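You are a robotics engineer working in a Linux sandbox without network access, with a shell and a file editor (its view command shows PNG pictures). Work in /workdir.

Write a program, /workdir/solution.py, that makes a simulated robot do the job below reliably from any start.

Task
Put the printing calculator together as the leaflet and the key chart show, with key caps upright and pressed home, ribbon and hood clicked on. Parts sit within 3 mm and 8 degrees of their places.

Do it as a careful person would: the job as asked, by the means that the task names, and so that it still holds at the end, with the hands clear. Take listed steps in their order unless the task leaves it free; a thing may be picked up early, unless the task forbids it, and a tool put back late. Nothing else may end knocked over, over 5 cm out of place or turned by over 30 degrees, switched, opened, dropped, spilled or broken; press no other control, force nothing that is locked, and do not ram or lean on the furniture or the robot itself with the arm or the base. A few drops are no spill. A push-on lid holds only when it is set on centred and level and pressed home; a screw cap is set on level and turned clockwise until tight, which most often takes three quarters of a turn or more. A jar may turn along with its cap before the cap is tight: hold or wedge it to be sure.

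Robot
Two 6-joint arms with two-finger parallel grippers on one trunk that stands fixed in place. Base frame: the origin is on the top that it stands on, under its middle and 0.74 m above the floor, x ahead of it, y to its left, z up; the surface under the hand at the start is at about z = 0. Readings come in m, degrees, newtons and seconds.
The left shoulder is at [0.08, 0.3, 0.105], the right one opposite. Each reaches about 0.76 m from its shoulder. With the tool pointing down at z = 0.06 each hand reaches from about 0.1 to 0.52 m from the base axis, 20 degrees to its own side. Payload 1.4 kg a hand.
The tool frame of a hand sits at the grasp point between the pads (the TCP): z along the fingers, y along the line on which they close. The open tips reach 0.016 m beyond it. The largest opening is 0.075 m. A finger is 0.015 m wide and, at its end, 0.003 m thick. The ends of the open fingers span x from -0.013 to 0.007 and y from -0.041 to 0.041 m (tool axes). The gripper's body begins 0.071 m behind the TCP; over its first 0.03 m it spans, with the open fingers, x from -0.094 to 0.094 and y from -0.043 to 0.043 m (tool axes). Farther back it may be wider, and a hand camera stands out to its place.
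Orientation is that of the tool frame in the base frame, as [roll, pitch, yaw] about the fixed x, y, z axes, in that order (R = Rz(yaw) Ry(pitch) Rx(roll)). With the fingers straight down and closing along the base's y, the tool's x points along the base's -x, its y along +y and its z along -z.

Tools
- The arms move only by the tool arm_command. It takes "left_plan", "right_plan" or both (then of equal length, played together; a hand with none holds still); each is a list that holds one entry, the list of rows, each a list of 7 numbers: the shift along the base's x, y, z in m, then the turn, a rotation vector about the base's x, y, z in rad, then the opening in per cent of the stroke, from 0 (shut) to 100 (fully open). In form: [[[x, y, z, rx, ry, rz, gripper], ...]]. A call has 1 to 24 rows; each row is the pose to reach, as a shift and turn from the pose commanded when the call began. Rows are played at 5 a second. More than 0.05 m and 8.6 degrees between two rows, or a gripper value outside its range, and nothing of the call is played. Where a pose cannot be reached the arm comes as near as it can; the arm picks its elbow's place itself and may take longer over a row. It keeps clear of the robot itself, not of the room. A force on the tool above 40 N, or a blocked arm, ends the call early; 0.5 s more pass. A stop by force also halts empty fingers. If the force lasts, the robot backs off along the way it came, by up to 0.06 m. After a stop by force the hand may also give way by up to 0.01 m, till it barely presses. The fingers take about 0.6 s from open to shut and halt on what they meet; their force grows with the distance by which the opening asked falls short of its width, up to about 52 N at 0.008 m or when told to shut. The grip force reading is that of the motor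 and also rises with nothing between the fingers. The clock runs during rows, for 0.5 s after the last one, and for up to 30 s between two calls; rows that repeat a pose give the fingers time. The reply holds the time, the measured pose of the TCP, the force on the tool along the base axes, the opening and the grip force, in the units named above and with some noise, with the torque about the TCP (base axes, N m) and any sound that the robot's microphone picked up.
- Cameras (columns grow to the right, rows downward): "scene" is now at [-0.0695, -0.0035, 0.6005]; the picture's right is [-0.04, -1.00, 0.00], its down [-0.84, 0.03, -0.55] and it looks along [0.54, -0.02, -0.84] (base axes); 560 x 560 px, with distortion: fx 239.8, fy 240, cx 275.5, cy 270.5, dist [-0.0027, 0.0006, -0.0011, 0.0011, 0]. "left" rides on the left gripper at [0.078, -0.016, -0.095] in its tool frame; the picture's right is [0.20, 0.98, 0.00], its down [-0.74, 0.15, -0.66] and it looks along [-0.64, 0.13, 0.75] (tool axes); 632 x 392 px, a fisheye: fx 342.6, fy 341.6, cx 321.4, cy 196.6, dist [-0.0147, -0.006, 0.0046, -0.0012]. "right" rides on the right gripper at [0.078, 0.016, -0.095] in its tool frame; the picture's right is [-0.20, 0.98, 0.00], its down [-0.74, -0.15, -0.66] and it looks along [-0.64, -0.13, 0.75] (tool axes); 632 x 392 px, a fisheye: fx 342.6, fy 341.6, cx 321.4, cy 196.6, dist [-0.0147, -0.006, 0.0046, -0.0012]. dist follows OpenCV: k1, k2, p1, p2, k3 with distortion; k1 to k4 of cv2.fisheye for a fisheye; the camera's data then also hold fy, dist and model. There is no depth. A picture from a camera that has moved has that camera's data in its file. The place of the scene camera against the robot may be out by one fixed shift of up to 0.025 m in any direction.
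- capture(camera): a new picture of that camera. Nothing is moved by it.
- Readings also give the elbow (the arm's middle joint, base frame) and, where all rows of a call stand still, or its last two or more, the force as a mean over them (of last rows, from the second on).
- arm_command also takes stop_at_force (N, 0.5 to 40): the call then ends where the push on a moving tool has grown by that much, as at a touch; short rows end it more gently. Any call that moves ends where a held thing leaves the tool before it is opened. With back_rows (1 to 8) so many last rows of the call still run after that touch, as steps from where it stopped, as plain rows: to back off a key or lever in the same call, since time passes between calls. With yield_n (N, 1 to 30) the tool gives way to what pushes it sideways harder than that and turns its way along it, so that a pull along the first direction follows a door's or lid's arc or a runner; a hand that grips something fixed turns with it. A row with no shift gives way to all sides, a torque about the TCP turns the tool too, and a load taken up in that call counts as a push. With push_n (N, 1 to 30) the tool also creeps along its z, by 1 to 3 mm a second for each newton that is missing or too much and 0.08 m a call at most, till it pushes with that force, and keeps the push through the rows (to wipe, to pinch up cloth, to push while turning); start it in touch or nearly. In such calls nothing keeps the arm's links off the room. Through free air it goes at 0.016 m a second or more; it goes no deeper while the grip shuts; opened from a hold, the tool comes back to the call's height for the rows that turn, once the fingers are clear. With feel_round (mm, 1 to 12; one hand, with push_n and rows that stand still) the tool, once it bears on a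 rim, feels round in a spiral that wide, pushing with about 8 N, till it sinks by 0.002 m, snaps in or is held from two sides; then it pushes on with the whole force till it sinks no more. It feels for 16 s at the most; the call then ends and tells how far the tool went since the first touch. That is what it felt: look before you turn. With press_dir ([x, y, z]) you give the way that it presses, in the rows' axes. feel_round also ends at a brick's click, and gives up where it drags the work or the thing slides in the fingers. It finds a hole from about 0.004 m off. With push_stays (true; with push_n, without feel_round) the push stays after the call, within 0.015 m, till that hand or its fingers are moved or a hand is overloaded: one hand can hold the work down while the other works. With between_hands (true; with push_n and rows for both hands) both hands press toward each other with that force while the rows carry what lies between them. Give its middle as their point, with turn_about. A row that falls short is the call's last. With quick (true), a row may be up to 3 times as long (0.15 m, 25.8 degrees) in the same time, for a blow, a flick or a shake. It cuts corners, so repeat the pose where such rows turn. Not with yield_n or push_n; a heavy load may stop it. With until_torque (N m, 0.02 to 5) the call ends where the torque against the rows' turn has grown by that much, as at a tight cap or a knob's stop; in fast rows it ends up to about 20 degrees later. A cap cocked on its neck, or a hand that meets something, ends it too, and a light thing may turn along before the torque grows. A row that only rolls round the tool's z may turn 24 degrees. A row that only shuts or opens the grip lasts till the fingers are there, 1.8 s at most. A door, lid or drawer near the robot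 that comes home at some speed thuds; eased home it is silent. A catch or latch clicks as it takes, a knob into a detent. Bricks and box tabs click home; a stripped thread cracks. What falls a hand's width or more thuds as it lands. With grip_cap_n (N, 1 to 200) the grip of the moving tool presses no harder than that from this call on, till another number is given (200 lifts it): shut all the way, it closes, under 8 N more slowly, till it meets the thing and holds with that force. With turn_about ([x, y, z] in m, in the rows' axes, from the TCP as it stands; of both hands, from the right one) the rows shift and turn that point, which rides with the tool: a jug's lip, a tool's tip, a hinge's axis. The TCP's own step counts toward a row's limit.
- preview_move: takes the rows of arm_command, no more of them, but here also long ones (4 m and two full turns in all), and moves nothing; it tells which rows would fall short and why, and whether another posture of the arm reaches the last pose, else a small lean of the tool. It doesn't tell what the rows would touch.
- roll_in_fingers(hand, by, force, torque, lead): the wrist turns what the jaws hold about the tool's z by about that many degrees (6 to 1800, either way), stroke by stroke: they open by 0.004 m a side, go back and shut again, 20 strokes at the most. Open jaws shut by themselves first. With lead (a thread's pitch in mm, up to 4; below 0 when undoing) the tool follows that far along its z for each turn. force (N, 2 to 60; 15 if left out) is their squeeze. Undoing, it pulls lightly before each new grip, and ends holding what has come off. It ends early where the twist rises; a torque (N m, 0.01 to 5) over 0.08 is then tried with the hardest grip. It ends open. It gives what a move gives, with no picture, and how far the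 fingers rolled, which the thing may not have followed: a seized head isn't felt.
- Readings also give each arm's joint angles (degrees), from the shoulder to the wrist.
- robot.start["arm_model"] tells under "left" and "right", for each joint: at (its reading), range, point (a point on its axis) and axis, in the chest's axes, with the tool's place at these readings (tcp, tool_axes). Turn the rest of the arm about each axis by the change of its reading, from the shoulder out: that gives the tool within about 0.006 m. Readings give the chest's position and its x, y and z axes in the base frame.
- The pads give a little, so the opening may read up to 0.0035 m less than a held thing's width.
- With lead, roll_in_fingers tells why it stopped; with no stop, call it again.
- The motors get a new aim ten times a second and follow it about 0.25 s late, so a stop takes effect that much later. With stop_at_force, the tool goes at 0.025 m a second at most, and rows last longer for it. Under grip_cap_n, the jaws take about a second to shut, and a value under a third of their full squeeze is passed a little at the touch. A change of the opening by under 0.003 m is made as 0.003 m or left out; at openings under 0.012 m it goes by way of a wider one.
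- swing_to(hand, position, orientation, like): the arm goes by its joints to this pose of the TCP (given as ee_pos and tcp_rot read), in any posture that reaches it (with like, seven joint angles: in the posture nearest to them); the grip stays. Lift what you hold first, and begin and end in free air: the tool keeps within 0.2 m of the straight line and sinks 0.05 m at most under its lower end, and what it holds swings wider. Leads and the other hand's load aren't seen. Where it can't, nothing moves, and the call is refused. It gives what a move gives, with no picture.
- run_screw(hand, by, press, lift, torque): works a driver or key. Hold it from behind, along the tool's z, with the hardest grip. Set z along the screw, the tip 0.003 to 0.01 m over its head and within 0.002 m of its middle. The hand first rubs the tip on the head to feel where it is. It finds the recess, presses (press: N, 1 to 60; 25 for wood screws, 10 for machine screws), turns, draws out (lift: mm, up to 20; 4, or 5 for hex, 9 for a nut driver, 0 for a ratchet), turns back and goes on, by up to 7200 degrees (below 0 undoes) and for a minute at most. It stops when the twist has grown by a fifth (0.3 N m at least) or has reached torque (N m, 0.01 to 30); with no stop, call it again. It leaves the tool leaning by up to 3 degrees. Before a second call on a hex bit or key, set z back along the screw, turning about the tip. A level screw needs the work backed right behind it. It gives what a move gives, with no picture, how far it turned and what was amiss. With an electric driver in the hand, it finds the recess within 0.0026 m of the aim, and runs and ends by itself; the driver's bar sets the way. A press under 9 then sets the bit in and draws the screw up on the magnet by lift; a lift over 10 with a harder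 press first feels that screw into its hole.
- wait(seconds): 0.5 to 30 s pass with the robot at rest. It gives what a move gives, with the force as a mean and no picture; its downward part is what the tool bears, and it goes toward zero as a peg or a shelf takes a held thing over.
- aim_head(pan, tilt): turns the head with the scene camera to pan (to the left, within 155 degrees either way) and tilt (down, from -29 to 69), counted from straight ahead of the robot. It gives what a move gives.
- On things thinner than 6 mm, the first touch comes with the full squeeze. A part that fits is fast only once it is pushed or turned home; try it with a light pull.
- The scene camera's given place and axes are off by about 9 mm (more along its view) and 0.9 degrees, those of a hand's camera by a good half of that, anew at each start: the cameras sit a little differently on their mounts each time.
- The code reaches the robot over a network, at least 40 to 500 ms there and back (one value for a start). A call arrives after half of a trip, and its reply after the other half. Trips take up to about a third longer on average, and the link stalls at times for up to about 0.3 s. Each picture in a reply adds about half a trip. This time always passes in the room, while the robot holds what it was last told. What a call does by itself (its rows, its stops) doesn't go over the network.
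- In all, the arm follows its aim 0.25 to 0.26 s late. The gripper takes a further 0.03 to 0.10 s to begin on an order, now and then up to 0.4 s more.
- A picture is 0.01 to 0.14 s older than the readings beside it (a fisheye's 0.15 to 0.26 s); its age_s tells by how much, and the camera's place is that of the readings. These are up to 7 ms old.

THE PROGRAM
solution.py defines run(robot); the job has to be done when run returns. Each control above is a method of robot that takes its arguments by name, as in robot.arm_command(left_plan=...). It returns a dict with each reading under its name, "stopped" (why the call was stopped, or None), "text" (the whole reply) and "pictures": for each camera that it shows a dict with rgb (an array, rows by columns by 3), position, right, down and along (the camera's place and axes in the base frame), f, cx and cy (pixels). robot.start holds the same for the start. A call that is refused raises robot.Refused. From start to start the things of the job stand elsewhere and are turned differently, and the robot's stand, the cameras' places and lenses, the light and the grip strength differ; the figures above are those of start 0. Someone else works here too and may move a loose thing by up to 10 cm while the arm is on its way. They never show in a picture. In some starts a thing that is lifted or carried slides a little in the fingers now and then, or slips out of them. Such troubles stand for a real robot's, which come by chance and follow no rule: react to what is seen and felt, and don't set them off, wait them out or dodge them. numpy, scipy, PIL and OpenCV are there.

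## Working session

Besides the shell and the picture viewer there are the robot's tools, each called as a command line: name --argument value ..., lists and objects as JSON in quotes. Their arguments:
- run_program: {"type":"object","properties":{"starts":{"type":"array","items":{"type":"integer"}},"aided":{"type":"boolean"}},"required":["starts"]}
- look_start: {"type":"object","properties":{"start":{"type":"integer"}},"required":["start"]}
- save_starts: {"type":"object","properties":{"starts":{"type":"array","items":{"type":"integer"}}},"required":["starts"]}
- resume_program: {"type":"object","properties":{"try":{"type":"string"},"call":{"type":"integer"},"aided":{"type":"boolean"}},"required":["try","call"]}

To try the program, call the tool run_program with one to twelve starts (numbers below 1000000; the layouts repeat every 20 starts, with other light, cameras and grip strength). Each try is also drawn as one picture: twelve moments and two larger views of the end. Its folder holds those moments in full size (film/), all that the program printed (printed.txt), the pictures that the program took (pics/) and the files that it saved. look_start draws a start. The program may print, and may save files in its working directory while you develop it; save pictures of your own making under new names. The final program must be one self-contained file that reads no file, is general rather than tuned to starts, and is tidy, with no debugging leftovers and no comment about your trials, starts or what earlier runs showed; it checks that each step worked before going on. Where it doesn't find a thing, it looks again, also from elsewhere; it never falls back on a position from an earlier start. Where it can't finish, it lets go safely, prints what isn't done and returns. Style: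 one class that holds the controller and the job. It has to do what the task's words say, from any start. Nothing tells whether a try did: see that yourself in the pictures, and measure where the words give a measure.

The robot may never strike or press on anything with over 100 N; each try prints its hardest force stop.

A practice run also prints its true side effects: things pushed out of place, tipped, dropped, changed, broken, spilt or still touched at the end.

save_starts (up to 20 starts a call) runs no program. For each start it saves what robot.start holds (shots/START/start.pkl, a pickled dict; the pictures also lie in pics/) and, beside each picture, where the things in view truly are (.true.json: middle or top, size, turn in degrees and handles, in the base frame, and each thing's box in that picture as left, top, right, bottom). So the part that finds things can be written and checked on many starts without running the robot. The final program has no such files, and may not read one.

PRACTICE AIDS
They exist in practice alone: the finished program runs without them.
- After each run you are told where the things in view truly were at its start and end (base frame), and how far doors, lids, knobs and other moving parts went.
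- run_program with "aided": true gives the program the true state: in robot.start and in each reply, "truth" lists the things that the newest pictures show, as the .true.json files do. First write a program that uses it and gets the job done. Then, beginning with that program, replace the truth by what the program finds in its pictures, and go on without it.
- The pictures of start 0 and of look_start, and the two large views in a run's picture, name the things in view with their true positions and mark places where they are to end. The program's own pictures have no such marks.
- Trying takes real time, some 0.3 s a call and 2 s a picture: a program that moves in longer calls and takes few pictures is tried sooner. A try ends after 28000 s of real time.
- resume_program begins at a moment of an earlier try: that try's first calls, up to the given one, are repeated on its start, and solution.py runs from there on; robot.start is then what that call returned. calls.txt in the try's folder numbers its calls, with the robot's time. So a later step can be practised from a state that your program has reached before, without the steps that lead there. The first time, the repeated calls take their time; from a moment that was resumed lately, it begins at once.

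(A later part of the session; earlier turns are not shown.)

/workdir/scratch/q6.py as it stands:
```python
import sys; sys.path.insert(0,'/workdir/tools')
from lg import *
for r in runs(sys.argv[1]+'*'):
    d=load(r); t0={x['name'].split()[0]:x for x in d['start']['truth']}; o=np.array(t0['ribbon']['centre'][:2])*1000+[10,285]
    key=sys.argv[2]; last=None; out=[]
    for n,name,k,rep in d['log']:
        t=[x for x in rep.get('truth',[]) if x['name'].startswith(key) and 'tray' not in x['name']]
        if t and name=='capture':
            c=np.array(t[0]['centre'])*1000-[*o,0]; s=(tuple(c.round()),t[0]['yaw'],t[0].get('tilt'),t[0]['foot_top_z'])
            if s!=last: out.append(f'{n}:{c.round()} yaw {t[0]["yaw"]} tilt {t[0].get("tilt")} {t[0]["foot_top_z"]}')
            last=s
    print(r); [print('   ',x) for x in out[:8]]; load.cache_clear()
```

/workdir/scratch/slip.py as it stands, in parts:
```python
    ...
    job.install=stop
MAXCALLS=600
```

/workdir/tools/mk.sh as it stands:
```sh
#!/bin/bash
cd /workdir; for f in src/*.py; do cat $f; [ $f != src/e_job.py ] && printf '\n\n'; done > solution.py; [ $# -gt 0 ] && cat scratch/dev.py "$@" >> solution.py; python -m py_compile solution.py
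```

View /workdir/scratch/o.png

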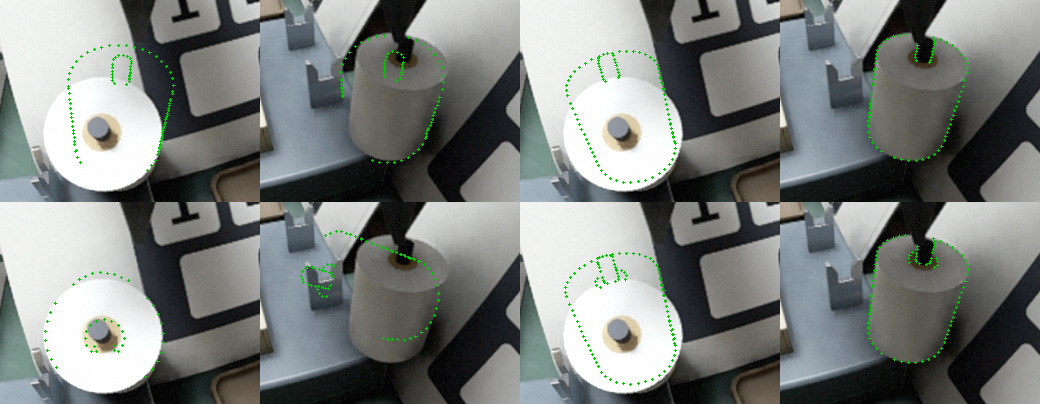

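```bash
cd /workdir && sed -i "1s/.*/SLIPS=['0']; STOP='8'; SALT=2; WHERE=['carry']/; s/MAXCALLS=600/MAXCALLS=400/" scratch/slip.py && tools/mk.sh scratch/e7.py scratch/slip.py
```

```text
(no output)
```

run_program --starts '[10,30,50,70]' --aided true

```text
start 10: the program ran to its end; ended at 271 s after 122 calls; force stops 0; side effects: none; picture: runs/030_start10/film.png
truly, at the start (base frame, m): paper roll middle [0.34, -0.235, 0.028], turned -90.0 degrees; zero key cap middle [0.236, 0.219, 0.011], turned -99.0 degrees; one key cap middle [0.354, 0.216, 0.011], turned -92.0 degrees; two key cap middle [0.255, -0.22, 0.011], turned 6.0 degrees; three key cap middle [0.412, 0.155, 0.011], turned -95.0 degrees; four key cap middle [0.294, 0.217, 0.011], turned -178.0 degrees; five key cap middle [0.415, 0.275, 0.011], turned -98.0 degrees; six key cap middle [0.255, -0.34, 0.011], turned -90.0 degrees; seven key cap middle [0.352, 0.156, 0.011], turned 6.0 degrees; eight key cap middle [0.255, -0.28, 0.011], turned -93.0 degrees; nine key cap middle [0.355, 0.276, 0.011], turned -177.0 degrees; total key cap middle [0.292, 0.157, 0.011], turned -97.0 degrees; plus key cap middle [0.414, 0.215, 0.011], turned -90.0 degrees; minus key cap middle [0.295, 0.277, 0.011], turned 7.0 degrees; ribbon cassette middle [0.34, -0.335, 0.012], turned -90.0 degrees; printer hood middle [0.423, -0.28, 0.016], turned -90.0 degrees
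truly, at the end (base frame, m): paper roll middle [0.456, -0.049, 0.078], turned -90.0 degrees; zero key cap middle [0.236, 0.219, 0.011], turned -99.0 degrees; one key cap middle [0.354, 0.216, 0.011], turned -92.0 degrees; two key cap middle [0.255, -0.22, 0.011], turned 6.0 degrees; three key cap middle [0.412, 0.155, 0.011], turned -95.0 degrees; four key cap middle [0.294, 0.217, 0.011], turned -178.0 degrees; five key cap middle [0.415, 0.275, 0.011], turned -98.0 degrees; six key cap middle [0.255, -0.34, 0.011], turned -90.0 degrees; seven key cap middle [0.338, 0.002, 0.058], turned -90.0 degrees; eight key cap middle [0.255, -0.28, 0.011], turned -93.0 degrees; nine key cap middle [0.355, 0.276, 0.011], turned -177.0 degrees; total key cap middle [0.292, 0.157, 0.011], turned -97.0 degrees; plus key cap middle [0.414, 0.215, 0.011], turned -90.0 degrees; minus key cap middle [0.295, 0.277, 0.011], turned 7.0 degrees; printer hood middle [0.389, -0.05, 0.062], turned -90.0 degrees; printing calculator middle [0.35, -0.05, 0.045], turned -90.0 degrees
FAILED KeyboardInterrupt()
calls 122 pictures 37 cpu 61 clock 271.0

start 30: the program ran to its end; ended at 254 s after 118 calls; force stops 0; side effects: none; picture: runs/030_start30/film.png
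truly, at the start (base frame, m): paper roll middle [0.34, -0.235, 0.028], turned -90.0 degrees; zero key cap middle [0.236, 0.219, 0.011], turned -99.0 degrees; one key cap middle [0.354, 0.216, 0.011], turned -92.0 degrees; two key cap middle [0.255, -0.22, 0.011], turned 6.0 degrees; three key cap middle [0.412, 0.155, 0.011], turned -95.0 degrees; four key cap middle [0.294, 0.217, 0.011], turned -178.0 degrees; five key cap middle [0.415, 0.275, 0.011], turned -98.0 degrees; six key cap middle [0.255, -0.34, 0.011], turned -90.0 degrees; seven key cap middle [0.352, 0.156, 0.011], turned 6.0 degrees; eight key cap middle [0.255, -0.28, 0.011], turned -93.0 degrees; nine key cap middle [0.355, 0.276, 0.011], turned -177.0 degrees; total key cap middle [0.292, 0.157, 0.011], turned -97.0 degrees; plus key cap middle [0.414, 0.215, 0.011], turned -90.0 degrees; minus key cap middle [0.295, 0.277, 0.011], turned 7.0 degrees; ribbon cassette middle [0.34, -0.335, 0.012], turned -90.0 degrees; printer hood middle [0.423, -0.28, 0.016], turned -90.0 degrees
truly, at the end (base frame, m): paper roll middle [0.457, -0.05, 0.078], turned -90.0 degrees; zero key cap middle [0.236, 0.219, 0.011], turned -99.0 degrees; one key cap middle [0.354, 0.216, 0.011], turned -92.0 degrees; two key cap middle [0.255, -0.22, 0.011], turned 6.0 degrees; three key cap middle [0.412, 0.155, 0.011], turned -95.0 degrees; four key cap middle [0.294, 0.217, 0.011], turned -178.0 degrees; five key cap middle [0.415, 0.275, 0.011], turned -98.0 degrees; six key cap middle [0.255, -0.34, 0.011], turned -90.0 degrees; seven key cap middle [0.338, 0.002, 0.058], turned -90.0 degrees; eight key cap middle [0.255, -0.28, 0.011], turned -93.0 degrees; nine key cap middle [0.355, 0.276, 0.011], turned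 -177.0 degrees; total key cap middle [0.292, 0.157, 0.011], turned -97.0 degrees; plus key cap middle [0.414, 0.215, 0.011], turned -90.0 degrees; minus key cap middle [0.295, 0.277, 0.011], turned 7.0 degrees; printer hood middle [0.389, -0.05, 0.062], turned -90.0 degrees; printing calculator middle [0.35, -0.05, 0.045], turned -90.0 degrees
FAILED KeyboardInterrupt()
calls 118 pictures 35 cpu 62 clock 253.5

start 50: the program ran to its end; ended at 306 s after 128 calls; force stops 0; side effects: none; picture: runs/030_start50/film.png
truly, at the start (base frame, m): paper roll middle [0.34, -0.235, 0.028], turned -90.0 degrees; zero key cap middle [0.236, 0.219, 0.011], turned -99.0 degrees; one key cap middle [0.354, 0.216, 0.011], turned -92.0 degrees; two key cap middle [0.255, -0.22, 0.011], turned 6.0 degrees; three key cap middle [0.412, 0.155, 0.011], turned -95.0 degrees; four key cap middle [0.294, 0.217, 0.011], turned -178.0 degrees; five key cap middle [0.415, 0.275, 0.011], turned -98.0 degrees; six key cap middle [0.255, -0.34, 0.011], turned -90.0 degrees; seven key cap middle [0.352, 0.156, 0.011], turned 6.0 degrees; eight key cap middle [0.255, -0.28, 0.011], turned -93.0 degrees; nine key cap middle [0.355, 0.276, 0.011], turned -177.0 degrees; total key cap middle [0.292, 0.157, 0.011], turned -97.0 degrees; plus key cap middle [0.414, 0.215, 0.011], turned -90.0 degrees; minus key cap middle [0.295, 0.277, 0.011], turned 7.0 degrees; ribbon cassette middle [0.34, -0.335, 0.012], turned -90.0 degrees; printer hood middle [0.423, -0.28, 0.016], turned -90.0 degrees
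truly, at the end (base frame, m): paper roll middle [0.457, -0.049, 0.078], turned -90.0 degrees; zero key cap middle [0.236, 0.219, 0.011], turned -99.0 degrees; one key cap middle [0.354, 0.216, 0.011], turned -92.0 degrees; two key cap middle [0.255, -0.22, 0.011], turned 6.0 degrees; three key cap middle [0.412, 0.155, 0.011], turned -95.0 degrees; four key cap middle [0.294, 0.217, 0.011], turned -178.0 degrees; five key cap middle [0.415, 0.275, 0.011], turned -98.0 degrees; six key cap middle [0.255, -0.34, 0.011], turned -90.0 degrees; seven key cap middle [0.338, 0.002, 0.058], turned -90.0 degrees; eight key cap middle [0.255, -0.28, 0.011], turned -93.0 degrees; nine key cap middle [0.355, 0.276, 0.011], turned -177.0 degrees; total key cap middle [0.292, 0.157, 0.011], turned -97.0 degrees; plus key cap middle [0.414, 0.215, 0.011], turned -90.0 degrees; minus key cap middle [0.295, 0.277, 0.011], turned 7.0 degrees; printer hood middle [0.389, -0.05, 0.062], turned -90.0 degrees; printing calculator middle [0.35, -0.05, 0.045], turned -90.0 degrees
FAILED KeyboardInterrupt()
calls 128 pictures 40 cpu 61 clock 305.1

start 70: the program ran to its end; ended at 248 s after 120 calls; force stops 0; side effects: none; picture: runs/030_start70/film.png
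truly, at the start (base frame, m): paper roll middle [0.34, -0.235, 0.028], turned -90.0 degrees; zero key cap middle [0.236, 0.219, 0.011], turned -99.0 degrees; one key cap middle [0.354, 0.216, 0.011], turned -92.0 degrees; two key cap middle [0.255, -0.22, 0.011], turned 6.0 degrees; three key cap middle [0.412, 0.155, 0.011], turned -95.0 degrees; four key cap middle [0.294, 0.217, 0.011], turned -178.0 degrees; five key cap middle [0.415, 0.275, 0.011], turned -98.0 degrees; six key cap middle [0.255, -0.34, 0.011], turned -90.0 degrees; seven key cap middle [0.352, 0.156, 0.011], turned 6.0 degrees; eight key cap middle [0.255, -0.28, 0.011], turned -93.0 degrees; nine key cap middle [0.355, 0.276, 0.011], turned -177.0 degrees; total key cap middle [0.292, 0.157, 0.011], turned -97.0 degrees; plus key cap middle [0.414, 0.215, 0.011], turned -90.0 degrees; minus key cap middle [0.295, 0.277, 0.011], turned 7.0 degrees; ribbon cassette middle [0.34, -0.335, 0.012], turned -90.0 degrees; printer hood middle [0.423, -0.28, 0.016], turned -90.0 degrees
truly, at the end (base frame, m): paper roll middle [0.458, -0.051, 0.078], turned -90.0 degrees; zero key cap middle [0.236, 0.219, 0.011], turned -99.0 degrees; one key cap middle [0.354, 0.216, 0.011], turned -92.0 degrees; two key cap middle [0.255, -0.22, 0.011], turned 6.0 degrees; three key cap middle [0.412, 0.155, 0.011], turned -95.0 degrees; four key cap middle [0.294, 0.217, 0.011], turned -178.0 degrees; six key cap middle [0.255, -0.34, 0.011], turned -90.0 degrees; seven key cap middle [0.338, 0.002, 0.058], turned -90.0 degrees; eight key cap middle [0.255, -0.28, 0.011], turned -93.0 degrees; nine key cap middle [0.355, 0.276, 0.011], turned -177.0 degrees; total key cap middle [0.292, 0.157, 0.011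], turned -97.0 degrees; plus key cap middle [0.414, 0.215, 0.011], turned -90.0 degrees; minus key cap middle [0.295, 0.277, 0.011], turned 7.0 degrees; printer hood middle [0.389, -0.05, 0.062], turned -90.0 degrees; printing calculator middle [0.35, -0.05, 0.045], turned -90.0 degrees; hood tray middle [0.34, -0.28, 0.006], turned -90.0 degrees
FAILED KeyboardInterrupt()
calls 120 pictures 36 cpu 62 clock 248.3
```

run_program --starts '[210,110]' --aided true

```text
start 210: the program ran to its end; ended at 366 s after 166 calls; force stops 0; side effects: none; picture: runs/031_start210/film.png
truly, at the start (base frame, m): paper roll middle [0.34, -0.235, 0.028], turned -90.0 degrees; zero key cap middle [0.236, 0.219, 0.011], turned -99.0 degrees; one key cap middle [0.354, 0.216, 0.011], turned -92.0 degrees; two key cap middle [0.255, -0.22, 0.011], turned 6.0 degrees; three key cap middle [0.412, 0.155, 0.011], turned -95.0 degrees; four key cap middle [0.294, 0.217, 0.011], turned -178.0 degrees; five key cap middle [0.415, 0.275, 0.011], turned -98.0 degrees; six key cap middle [0.255, -0.34, 0.011], turned -90.0 degrees; seven key cap middle [0.352, 0.156, 0.011], turned 6.0 degrees; eight key cap middle [0.255, -0.28, 0.011], turned -93.0 degrees; nine key cap middle [0.355, 0.276, 0.011], turned -177.0 degrees; total key cap middle [0.292, 0.157, 0.011], turned -97.0 degrees; plus key cap middle [0.414, 0.215, 0.011], turned -90.0 degrees; minus key cap middle [0.295, 0.277, 0.011], turned 7.0 degrees; ribbon cassette middle [0.34, -0.335, 0.012], turned -90.0 degrees; printer hood middle [0.423, -0.28, 0.016], turned -90.0 degrees
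truly, at the end (base frame, m): paper roll middle [0.457, -0.05, 0.078], turned -90.0 degrees; zero key cap middle [0.236, 0.219, 0.011], turned -99.0 degrees; one key cap middle [0.354, 0.216, 0.011], turned -92.0 degrees; two key cap middle [0.255, -0.22, 0.011], turned 6.0 degrees; three key cap middle [0.412, 0.155, 0.011], turned -95.0 degrees; four key cap middle [0.294, 0.217, 0.011], turned -178.0 degrees; five key cap middle [0.415, 0.275, 0.011], turned -98.0 degrees; six key cap middle [0.255, -0.34, 0.011], turned -90.0 degrees; seven key cap middle [0.338, 0.002, 0.058], turned -91.0 degrees; eight key cap middle [0.255, -0.28, 0.011], turned -93.0 degrees; nine key cap middle [0.355, 0.276, 0.011], turned -177.0 degrees; total key cap middle [0.292, 0.157, 0.011], turned -97.0 degrees; plus key cap middle [0.414, 0.215, 0.011], turned -90.0 degrees; minus key cap middle [0.295, 0.277, 0.011], turned 7.0 degrees; printer hood middle [0.389, -0.05, 0.062], turned -90.0 degrees; printing calculator middle [0.35, -0.05, 0.045], turned -90.0 degrees
setback: roll has slipped out of the fingers
FAILED KeyboardInterrupt()
calls 166 pictures 47 cpu 109 clock 366.1

start 110: the program ran to its end; ended at 425 s after 152 calls; force stops 0; side effects: none; picture: runs/031_start110/film.png
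truly, at the start (base frame, m): paper roll middle [0.34, -0.235, 0.028], turned -90.0 degrees; zero key cap middle [0.236, 0.219, 0.011], turned -99.0 degrees; one key cap middle [0.354, 0.216, 0.011], turned -92.0 degrees; two key cap middle [0.255, -0.22, 0.011], turned 6.0 degrees; three key cap middle [0.412, 0.155, 0.011], turned -95.0 degrees; four key cap middle [0.294, 0.217, 0.011], turned -178.0 degrees; five key cap middle [0.415, 0.275, 0.011], turned -98.0 degrees; six key cap middle [0.255, -0.34, 0.011], turned -90.0 degrees; seven key cap middle [0.352, 0.156, 0.011], turned 6.0 degrees; eight key cap middle [0.255, -0.28, 0.011], turned -93.0 degrees; nine key cap middle [0.355, 0.276, 0.011], turned -177.0 degrees; total key cap middle [0.292, 0.157, 0.011], turned -97.0 degrees; plus key cap middle [0.414, 0.215, 0.011], turned -90.0 degrees; minus key cap middle [0.295, 0.277, 0.011], turned 7.0 degrees; ribbon cassette middle [0.34, -0.335, 0.012], turned -90.0 degrees; printer hood middle [0.423, -0.28, 0.016], turned -90.0 degrees
truly, at the end (base frame, m): paper roll middle [0.458, -0.05, 0.078], turned -90.0 degrees; zero key cap middle [0.236, 0.219, 0.011], turned -99.0 degrees; one key cap middle [0.354, 0.216, 0.011], turned -92.0 degrees; two key cap middle [0.255, -0.22, 0.011], turned 6.0 degrees; three key cap middle [0.412, 0.155, 0.011], turned -95.0 degrees; four key cap middle [0.294, 0.217, 0.011], turned -178.0 degrees; five key cap middle [0.415, 0.275, 0.011], turned -98.0 degrees; six key cap middle [0.255, -0.34, 0.011], turned -90.0 degrees; seven key cap middle [0.338, 0.002, 0.058], turned -89.0 degrees; eight key cap middle [0.255, -0.28, 0.011], turned -93.0 degrees; nine key cap middle [0.355, 0.276, 0.011], turned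 -177.0 degrees; total key cap middle [0.292, 0.157, 0.011], turned -97.0 degrees; plus key cap middle [0.414, 0.215, 0.011], turned -90.0 degrees; minus key cap middle [0.295, 0.277, 0.011], turned 7.0 degrees; printer hood middle [0.389, -0.05, 0.062], turned -90.0 degrees; printing calculator middle [0.35, -0.05, 0.045], turned -90.0 degrees
FAILED KeyboardInterrupt()
calls 152 pictures 47 cpu 143 clock 423.7
```

```bash
cd /workdir; for s in 210 110; do echo "-- $s"; awk '/plan roll/{f=1} /plan 7/{exit} f' runs/031_start$s/notes.txt | grep -v 'scan' | sed 's/  */ /g' | cut -c1-180 | head -34; done; python scratch/q6.py 031 paper
```

```text
-- 210
78 == plan roll r90/10 spare 24 merit 38 [ -9.35 -188.31 28.29] [0. 0. 0.15]
86 picked q 0.76 0.76 [-1.64 -0.66 -0.37] 47.8
87 # arm_command stopped in row 9 (right hand): the held thing left the tool; the commanded pose is now the measured one ['stopped in row 9 (right hand): the held thing left the to
87 !! set_on roll has slipped out of the fingers
89 suspects [([1.0, -145.0, 25.0], [-5.0, -142.0, 33.0], 2), ([-28.0, -100.0, 68.0], [-28.0, -100.0, 76.0], 2), ([-8.0, -187.0, 26.0], [-8.0, -187.0, 34.0], 2)]
95 tumbled 0.91 1.05 0 [ -9.18 -142.46 33.76] [ 9.43 -4.62 -2.78]
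97 == move roll r90/0 spare 24 merit 24 [ -9.18 -142.46 33.76] [ 9.43 -4.62 -2.78] tool 87/9 -> 90/0 at [ -8.22 -187.2 28. ] left 0
104 picked q 0.87 0.87 [-1.29 1.19 -0.14] 47.8
109 set down [ -8.22 -187.2 28. ]
111 suspects [([-8.0, -187.0, 26.0], [-8.0, -187.0, 34.0], 2)]
117 tumbled 0.78 1.04 1 [ -7.44 -186.94 28.76] [-0.65 0.14 -0.19]
119 == plan roll r90/30 spare 24 merit 37 [ -7.29 -186.04 28.66] [0. 0. 0.19]
126 picked q 0.70 0.70 [-0.8 1.42 0.16] 47.6
128 off [-1.21 2.25 50.47 -3.82 -1.51 0.48] inhand [1.41 0.1 5.32 3.47] q 0.85 0.85 reg 0.84 391 F [-0.3, 0.8, 0.3]
130 off [ 2.02 -2.92 33.02 -0.53 0.1 -0.11] inhand [1.36 0.06 5.46 3.45] q 0.83 0.83 reg 0.75 352 F [1.9, 0.4, -0.3]
132 off [-0.67 2.24 41.6 -0.45 0.26 0.15] inhand [1.36 0.04 5.43 3.5 ] q 0.83 0.83 reg 0.79 347 F [3.3, 0.2, -0.5]
134 off [ 0.89 0.03 41.45 -0.05 0.01 0.26] inhand [1.37 0.06 5.4 3.5 ] q 0.83 0.83 reg 0.80 349 F [0.2, 0.5, -0.8]
135 mode c
136 off [-0.4 -1.52 26.01 0.01 0.09 -0.54] inhand [1.35 0.05 5.47 3.5 ] q 0.79 0.79 reg 0.75 360 F [2.0, 0.3, -1.2]
138 off [ 0.09 -1.52 0.88 0.05 -0.89 -0.11] inhand [1.33 0.13 5.42 3.53] q 0.68 0.68 reg 0.66 192 F [0.7, 0.5, 1.5]
138 pressed True
142 sits roll True [ 0.28 -0.59 -0.06 0.29 -0.16 0.15] q 0.59 0.59 reg 0.67 332
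-- 110
102 == plan roll r90/10 spare 24 merit 38 [ -9.7 -189.09 28.15] [ 0. 0. -0.03]
112 picked q 0.71 0.71 [-1.93 -1.44 -0.1 ] 47.9
114 off [ 1.07 0.94 56.83 0.36 -0.56 0.32] inhand [-1.98 -0.03 -1.93 -0.48] q 0.95 0.95 reg 0.85 493 F [0.1, -0.2, -0.4]
116 off [ 2.29 -0.72 36.27 -0.52 0.44 0.05] inhand [-2.07 -0.03 -1.98 -0.23] q 0.93 0.93 reg 0.83 481 F [1.9, 0.4, -1.0]
118 off [-0.48 -0.18 40.3 -0.1 0.2 0.01] inhand [-2.04 -0.02 -1.98 -0.28] q 0.91 0.91 reg 0.83 507 F [1.5, 1.2, -1.8]
119 mode c
120 off [-0.11 0.8 25.75 0.51 -0.07 0.07] inhand [-2.13 -0.05 -1.92 -0.64] q 0.83 0.83 reg 0.82 453 F [1.5, 0.9, -0.5]
122 off [ 0.59 0.47 0.43 0.34 -0.27 0.08] inhand [-2.38 -0.1 -1.88 -0.43] q 0.66 0.66 reg 0.73 310 F [0.7, 0.5, 1.7]
122 pressed True
126 sits roll True [ 0.63 0. 0.21 0.46 -0.4 0.1 ] q 0.88 0.88 reg 0.77 470
031_start110
    4:[ -10. -185.   28.] yaw -90.0 tilt 0 [0.004, 0.052]
    114:[108.   1. 134.] yaw -90.0 tilt 1 [0.11, 0.159]
    116:[109.  -1. 114.] yaw -90.0 tilt 1 [0.089, 0.139]
    118:[107.   0. 118.] yaw -90.0 tilt 1 [0.094, 0.143]
    120:[107.   1. 103.] yaw -90.0 tilt 0 [0.079, 0.128]
    122:[107.   0.  78.] yaw -90.0 tilt 1 [0.054, 0.103]
    126:[108.   0.  78.] yaw -90.0 tilt 30 [0.045, 0.111]
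031_start210
    4:[ -10. -185.   28.] yaw -90.0 tilt 0 [0.004, 0.052]
    89:[ -10. -141.   33.] yaw -92.0 tilt 52 [-0.007, 0.073]
    111:[  -9. -184.   28.] yaw -90.0 tilt 57 [-0.005, 0.061]
    128:[106.   2. 130.] yaw -90.0 tilt 58 [0.094, 0.165]
    130:[110.  -3. 112.] yaw -90.0 tilt 60 [0.079, 0.145]
    132:[107.   2. 120.] yaw -90.0 tilt 60 [0.087, 0.153]
    134:[108.  -1. 120.] yaw -90.0 tilt 60 [0.088, 0.153]
    136:[107.  -1. 105.] yaw -91.0 tilt 60 [0.072, 0.138]
```

```bash
cd /workdir && cp -r src scratch/src032 && sed -i "1s/.*/SLIPS=['ribbon','roll']; STOP='7'; SALT=3; WHERE=['carry']/; s/MAXCALLS=400/MAXCALLS=450/" scratch/slip.py && tools/mk.sh scratch/e7.py scratch/slip.py
```

```text
(no output)
```

run_program --starts '[1,2,3,6,7,9]' --aided true

```text
start 1: the program ran to its end; ended at 462 s after 185 calls; force stops 0; side effects: none; picture: runs/032_start1/film.png
truly, at the start (base frame, m): paper roll middle [0.34, -0.235, 0.028], turned -90.0 degrees; zero key cap middle [0.242, 0.18, 0.011], turned -98.0 degrees; one key cap middle [0.36, 0.18, 0.011], turned -91.0 degrees; two key cap middle [0.255, -0.22, 0.011], turned 6.0 degrees; three key cap middle [0.42, 0.12, 0.011], turned -94.0 degrees; four key cap middle [0.3, 0.18, 0.011], turned -177.0 degrees; five key cap middle [0.42, 0.24, 0.011], turned -97.0 degrees; six key cap middle [0.255, -0.34, 0.011], turned -90.0 degrees; seven key cap middle [0.36, 0.12, 0.011], turned 7.0 degrees; eight key cap middle [0.255, -0.28, 0.011], turned -93.0 degrees; nine key cap middle [0.36, 0.24, 0.011], turned -176.0 degrees; total key cap middle [0.3, 0.12, 0.011], turned -96.0 degrees; plus key cap middle [0.42, 0.18, 0.011], turned -89.0 degrees; minus key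 cap middle [0.3, 0.24, 0.011], turned 8.0 degrees; ribbon cassette middle [0.34, -0.335, 0.012], turned -90.0 degrees; printer hood middle [0.423, -0.28, 0.016], turned -90.0 degrees
truly, at the end (base frame, m): paper roll middle [0.456, -0.05, 0.078], turned -90.0 degrees; zero key cap middle [0.242, 0.18, 0.011], turned -98.0 degrees; one key cap middle [0.36, 0.18, 0.011], turned -91.0 degrees; two key cap middle [0.255, -0.22, 0.011], turned 6.0 degrees; three key cap middle [0.42, 0.12, 0.011], turned -94.0 degrees; four key cap middle [0.3, 0.18, 0.011], turned -177.0 degrees; five key cap middle [0.42, 0.24, 0.011], turned -97.0 degrees; six key cap middle [0.255, -0.34, 0.011], turned -90.0 degrees; seven key cap middle [0.36, 0.12, 0.011], turned 7.0 degrees; eight key cap middle [0.255, -0.28, 0.011], turned -93.0 degrees; nine key cap middle [0.36, 0.24, 0.011], turned -176.0 degrees; total key cap middle [0.3, 0.12, 0.011], turned -96.0 degrees; plus key cap middle [0.42, 0.18, 0.011], turned -89.0 degrees; minus key cap middle [0.3, 0.24, 0.011], turned 8.0 degrees; ribbon cassette middle [0.385, -0.05, 0.058], turned -91.0 degrees; printer hood middle [0.389, -0.05, 0.062], turned -90.0 degrees
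setback: ribbon has slipped out of the fingers
setback: the right hand fell short
FAILED KeyboardInterrupt()
calls 185 pictures 49 cpu 163 clock 461.1

start 2: the program ran to its end; ended at 355 s after 127 calls; force stops 0; side effects: tenkey ribbon is still touched; picture: runs/032_start2/film.png
truly, at the start (base frame, m): paper roll middle [0.29, -0.185, 0.028], turned -90.0 degrees; zero key cap middle [0.178, 0.229, 0.011], turned -100.0 degrees; one key cap middle [0.296, 0.225, 0.011], turned -93.0 degrees; two key cap middle [0.205, -0.17, 0.011], turned 6.0 degrees; three key cap middle [0.354, 0.163, 0.011], turned -96.0 degrees; four key cap middle [0.236, 0.227, 0.011], turned -179.0 degrees; five key cap middle [0.357, 0.283, 0.011], turned -99.0 degrees; six key cap middle [0.205, -0.29, 0.011], turned -90.0 degrees; seven key cap middle [0.294, 0.165, 0.011], turned 5.0 degrees; eight key cap middle [0.205, -0.23, 0.011], turned -93.0 degrees; nine key cap middle [0.297, 0.285, 0.011], turned -178.0 degrees; total key cap middle [0.234, 0.167, 0.011], turned -98.0 degrees; plus key cap middle [0.355, 0.223, 0.011], turned -91.0 degrees; minus key cap middle [0.237, 0.287, 0.011], turned 6.0 degrees; ribbon cassette middle [0.29, -0.285, 0.012], turned -90.0 degrees; printer hood middle [0.373, -0.23, 0.016], turned -90.0 degrees
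truly, at the end (base frame, m): paper roll middle [0.29, -0.185, 0.028], turned -90.0 degrees; zero key cap middle [0.178, 0.229, 0.011], turned -100.0 degrees; one key cap middle [0.296, 0.225, 0.011], turned -93.0 degrees; two key cap middle [0.205, -0.17, 0.011], turned 6.0 degrees; three key cap middle [0.354, 0.163, 0.011], turned -96.0 degrees; four key cap middle [0.236, 0.227, 0.011], turned -179.0 degrees; five key cap middle [0.357, 0.283, 0.011], turned -99.0 degrees; six key cap middle [0.205, -0.29, 0.011], turned -90.0 degrees; seven key cap middle [0.294, 0.165, 0.011], turned 5.0 degrees; eight key cap middle [0.205, -0.23, 0.011], turned -93.0 degrees; nine key cap middle [0.297, 0.285, 0.011], turned -178.0 degrees; total key cap middle [0.234, 0.167, 0.011], turned -98.0 degrees; plus key cap middle [0.355, 0.223, 0.011], turned -91.0 degrees; minus key cap middle [0.237, 0.287, 0.011], turned 6.0 degrees; ribbon cassette middle [0.244, -0.412, 0.134], turned -91.0 degrees; printer hood middle [0.373, -0.23, 0.016], turned -90.0 degrees
setback: ribbon has slipped out of the fingers
setback: the right hand fell short
setback: the right hand fell short
setback: the right hand fell short
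setback: the right hand fell short
setback: the right hand fell short
setback: the right hand fell short
setback: the right hand fell short
setback: the right hand fell short
setback: the right hand fell short
setback: the right hand fell short
setback: ribbon could not be fitted
setback: the right hand fell short
not done, still to be fitted: ribbon hood roll 7 8 9 - 4 5 6 + 1 2 3 T 0
calls 127 pictures 29 cpu 188 clock 355.2

start 3: the program ran to its end; ended at 465 s after 174 calls; force stops 0; side effects: none; picture: runs/032_start3/film.png
truly, at the start (base frame, m): paper roll middle [0.34, -0.085, 0.028], turned -90.0 degrees; zero key cap middle [0.224, 0.333, 0.011], turned -98.0 degrees; one key cap middle [0.342, 0.334, 0.011], turned -91.0 degrees; two key cap middle [0.255, -0.07, 0.011], turned 6.0 degrees; three key cap middle [0.402, 0.274, 0.011], turned -94.0 degrees; four key cap middle [0.282, 0.333, 0.011], turned -177.0 degrees; five key cap middle [0.401, 0.394, 0.011], turned -97.0 degrees; six key cap middle [0.255, -0.19, 0.011], turned -90.0 degrees; seven key cap middle [0.342, 0.274, 0.011], turned 7.0 degrees; eight key cap middle [0.255, -0.13, 0.011], turned -93.0 degrees; nine key cap middle [0.341, 0.394, 0.011], turned -176.0 degrees; total key cap middle [0.282, 0.273, 0.011], turned -96.0 degrees; plus key cap middle [0.402, 0.334, 0.011], turned -89.0 degrees; minus key cap middle [0.281, 0.393, 0.011], turned 8.0 degrees; ribbon cassette middle [0.34, -0.185, 0.012], turned -90.0 degrees; printer hood middle [0.423, -0.13, 0.016], turned -90.0 degrees
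truly, at the end (base frame, m): paper roll middle [0.34, -0.085, 0.028], turned -90.0 degrees; zero key cap middle [0.224, 0.333, 0.011], turned -98.0 degrees; one key cap middle [0.342, 0.334, 0.011], turned -91.0 degrees; two key cap middle [0.255, -0.07, 0.011], turned 6.0 degrees; three key cap middle [0.402, 0.274, 0.011], turned -94.0 degrees; four key cap middle [0.282, 0.333, 0.011], turned -177.0 degrees; five key cap middle [0.401, 0.394, 0.011], turned -97.0 degrees; six key cap middle [0.255, -0.19, 0.011], turned -90.0 degrees; seven key cap middle [0.342, 0.274, 0.011], turned 7.0 degrees; eight key cap middle [0.255, -0.13, 0.011], turned -93.0 degrees; nine key cap middle [0.341, 0.394, 0.011], turned -176.0 degrees; total key cap middle [0.282, 0.273, 0.011], turned -96.0 degrees; plus key cap middle [0.402, 0.334, 0.011], turned -89.0 degrees; minus key cap middle [0.281, 0.393, 0.011], turned 8.0 degrees; ribbon cassette middle [0.286, 0.1, 0.048], turned -90.0 degrees; printer hood middle [0.423, -0.13, 0.016], turned -90.0 degrees
setback: ribbon has slipped out of the fingers
setback: ribbon does not lie between the fingers
setback: ribbon is not to be found within reach
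FAILED KeyboardInterrupt()
calls 174 pictures 47 cpu 268 clock 465.0

start 6: the program ran to its end; ended at 589 s after 229 calls; force stops 0; side effects: none; picture: runs/032_start6/film.png
truly, at the start (base frame, m): paper roll middle [0.34, -0.135, 0.028], turned -90.0 degrees; zero key cap middle [0.23, 0.314, 0.011], turned -98.0 degrees; one key cap middle [0.348, 0.315, 0.011], turned -91.0 degrees; two key cap middle [0.255, -0.12, 0.011], turned 6.0 degrees; three key cap middle [0.408, 0.255, 0.011], turned -94.0 degrees; four key cap middle [0.288, 0.314, 0.011], turned -177.0 degrees; five key cap middle [0.408, 0.375, 0.011], turned -97.0 degrees; six key cap middle [0.255, -0.24, 0.011], turned -90.0 degrees; seven key cap middle [0.348, 0.255, 0.011], turned 7.0 degrees; eight key cap middle [0.255, -0.18, 0.011], turned -93.0 degrees; nine key cap middle [0.348, 0.375, 0.011], turned -176.0 degrees; total key cap middle [0.288, 0.254, 0.011], turned -96.0 degrees; plus key cap middle [0.408, 0.315, 0.011], turned -89.0 degrees; minus key cap middle [0.288, 0.374, 0.011], turned 8.0 degrees; ribbon cassette middle [0.34, -0.235, 0.012], turned -90.0 degrees; printer hood middle [0.423, -0.18, 0.016], turned -90.0 degrees
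truly, at the end (base frame, m): paper roll middle [0.457, 0.049, 0.078], turned -90.0 degrees; zero key cap middle [0.23, 0.314, 0.011], turned -98.0 degrees; one key cap middle [0.348, 0.315, 0.011], turned -91.0 degrees; two key cap middle [0.255, -0.12, 0.011], turned 6.0 degrees; three key cap middle [0.408, 0.255, 0.011], turned -94.0 degrees; four key cap middle [0.288, 0.314, 0.011], turned -177.0 degrees; six key cap middle [0.255, -0.24, 0.011], turned -90.0 degrees; seven key cap middle [0.348, 0.255, 0.011], turned 7.0 degrees; eight key cap middle [0.255, -0.18, 0.011], turned -93.0 degrees; total key cap middle [0.288, 0.254, 0.011], turned -96.0 degrees; plus key cap middle [0.408, 0.315, 0.011], turned -89.0 degrees; printer hood middle [0.389, 0.05, 0.062], turned -90.0 degrees; printing calculator middle [0.35, 0.05, 0.045], turned -90.0 degrees; key chart middle [0.58, -0.17, 0.133], turned -90.0 degrees; calculator leaflet middle [0.591, 0.291, 0.133], turned -90.0 degrees; hood tray middle [0.34, -0.18, 0.006], turned -90.0 degrees
setback: ribbon has slipped out of the fingers
setback: the right hand fell short
setback: the calculator is not where it was
FAILED KeyboardInterrupt()
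calls 229 pictures 63 cpu 197 clock 588.8

start 7: the program ran to its end; ended at 448 s after 162 calls; force stops 0; side effects: none; picture: runs/032_start7/film.png
truly, at the start (base frame, m): paper roll middle [0.29, -0.185, 0.028], turned -90.0 degrees; zero key cap middle [0.178, 0.256, 0.011], turned -102.0 degrees; one key cap middle [0.296, 0.248, 0.011], turned -95.0 degrees; two key cap middle [0.205, -0.17, 0.011], turned 6.0 degrees; three key cap middle [0.351, 0.184, 0.011], turned -98.0 degrees; four key cap middle [0.236, 0.252, 0.011], turned 179.0 degrees; five key cap middle [0.36, 0.303, 0.011], turned -101.0 degrees; six key cap middle [0.205, -0.29, 0.011], turned -90.0 degrees; seven key cap middle [0.292, 0.188, 0.011], turned 3.0 degrees; eight key cap middle [0.205, -0.23, 0.011], turned -93.0 degrees; nine key cap middle [0.3, 0.308, 0.011], turned 180.0 degrees; total key cap middle [0.232, 0.192, 0.011], turned -100.0 degrees; plus key cap middle [0.356, 0.243, 0.011], turned -93.0 degrees; minus key cap middle [0.24, 0.312, 0.011], turned 4.0 degrees; ribbon cassette middle [0.29, -0.285, 0.012], turned -90.0 degrees; printer hood middle [0.373, -0.23, 0.016], turned -90.0 degrees
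truly, at the end (base frame, m): paper roll middle [0.29, -0.185, 0.028], turned -90.0 degrees; zero key cap middle [0.178, 0.256, 0.011], turned -102.0 degrees; one key cap middle [0.296, 0.248, 0.011], turned -95.0 degrees; two key cap middle [0.205, -0.17, 0.011], turned 6.0 degrees; three key cap middle [0.351, 0.184, 0.011], turned -98.0 degrees; four key cap middle [0.236, 0.252, 0.011], turned 179.0 degrees; five key cap middle [0.36, 0.303, 0.011], turned -101.0 degrees; six key cap middle [0.205, -0.29, 0.011], turned -90.0 degrees; seven key cap middle [0.292, 0.188, 0.011], turned 3.0 degrees; eight key cap middle [0.205, -0.23, 0.011], turned -93.0 degrees; nine key cap middle [0.3, 0.308, 0.011], turned 180.0 degrees; total key cap middle [0.232, 0.192, 0.011], turned -100.0 degrees; plus key cap middle [0.356, 0.243, 0.011], turned -93.0 degrees; minus key cap middle [0.24, 0.312, 0.011], turned 4.0 degrees; ribbon cassette middle [0.241, -0.003, 0.047], turned -90.0 degrees; printer hood middle [0.373, -0.23, 0.016], turned -90.0 degrees
setback: ribbon has slipped out of the fingers
setback: ribbon is not to be found within reach
FAILED KeyboardInterrupt()
calls 162 pictures 42 cpu 245 clock 447.3

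start 9: the program ran to its end; ended at 640 s after 258 calls; force stops 0; side effects: none; picture: runs/032_start9/film.png
truly, at the start (base frame, m): paper roll middle [0.34, -0.085, 0.028], turned -90.0 degrees; zero key cap middle [0.227, 0.347, 0.011], turned -98.0 degrees; one key cap middle [0.345, 0.347, 0.011], turned -91.0 degrees; two key cap middle [0.255, -0.07, 0.011], turned 6.0 degrees; three key cap middle [0.405, 0.288, 0.011], turned -94.0 degrees; four key cap middle [0.285, 0.347, 0.011], turned -177.0 degrees; five key cap middle [0.405, 0.408, 0.011], turned -97.0 degrees; six key cap middle [0.255, -0.19, 0.011], turned -90.0 degrees; seven key cap middle [0.345, 0.287, 0.011], turned 7.0 degrees; eight key cap middle [0.255, -0.13, 0.011], turned -93.0 degrees; nine key cap middle [0.345, 0.407, 0.011], turned -176.0 degrees; total key cap middle [0.285, 0.287, 0.011], turned -96.0 degrees; plus key cap middle [0.405, 0.348, 0.011], turned -89.0 degrees; minus key cap middle [0.285, 0.407, 0.011], turned 8.0 degrees; ribbon cassette middle [0.34, -0.185, 0.012], turned -90.0 degrees; printer hood middle [0.423, -0.13, 0.016], turned -90.0 degrees
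truly, at the end (base frame, m): paper roll middle [0.457, 0.1, 0.078], turned -90.0 degrees; zero key cap middle [0.227, 0.347, 0.011], turned -98.0 degrees; one key cap middle [0.345, 0.347, 0.011], turned -91.0 degrees; two key cap middle [0.255, -0.07, 0.011], turned 6.0 degrees; three key cap middle [0.405, 0.288, 0.011], turned -94.0 degrees; four key cap middle [0.285, 0.347, 0.011], turned -177.0 degrees; five key cap middle [0.405, 0.408, 0.011], turned -97.0 degrees; six key cap middle [0.255, -0.19, 0.011], turned -90.0 degrees; seven key cap middle [0.345, 0.287, 0.011], turned 7.0 degrees; eight key cap middle [0.255, -0.13, 0.011], turned -93.0 degrees; nine key cap middle [0.345, 0.407, 0.011], turned -176.0 degrees; total key cap middle [0.285, 0.287, 0.011], turned -96.0 degrees; plus key cap middle [0.405, 0.348, 0.011], turned -89.0 degrees; printer hood middle [0.389, 0.1, 0.062], turned -91.0 degrees; printing calculator middle [0.35, 0.1, 0.045], turned -90.0 degrees; key chart middle [0.58, -0.12, 0.133], turned -90.0 degrees
setback: ribbon has slipped out of the fingers
setback: roll has slipped out of the fingers
setback: the calculator is not where it was
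FAILED KeyboardInterrupt()
calls 258 pictures 74 cpu 208 clock 640.1
```

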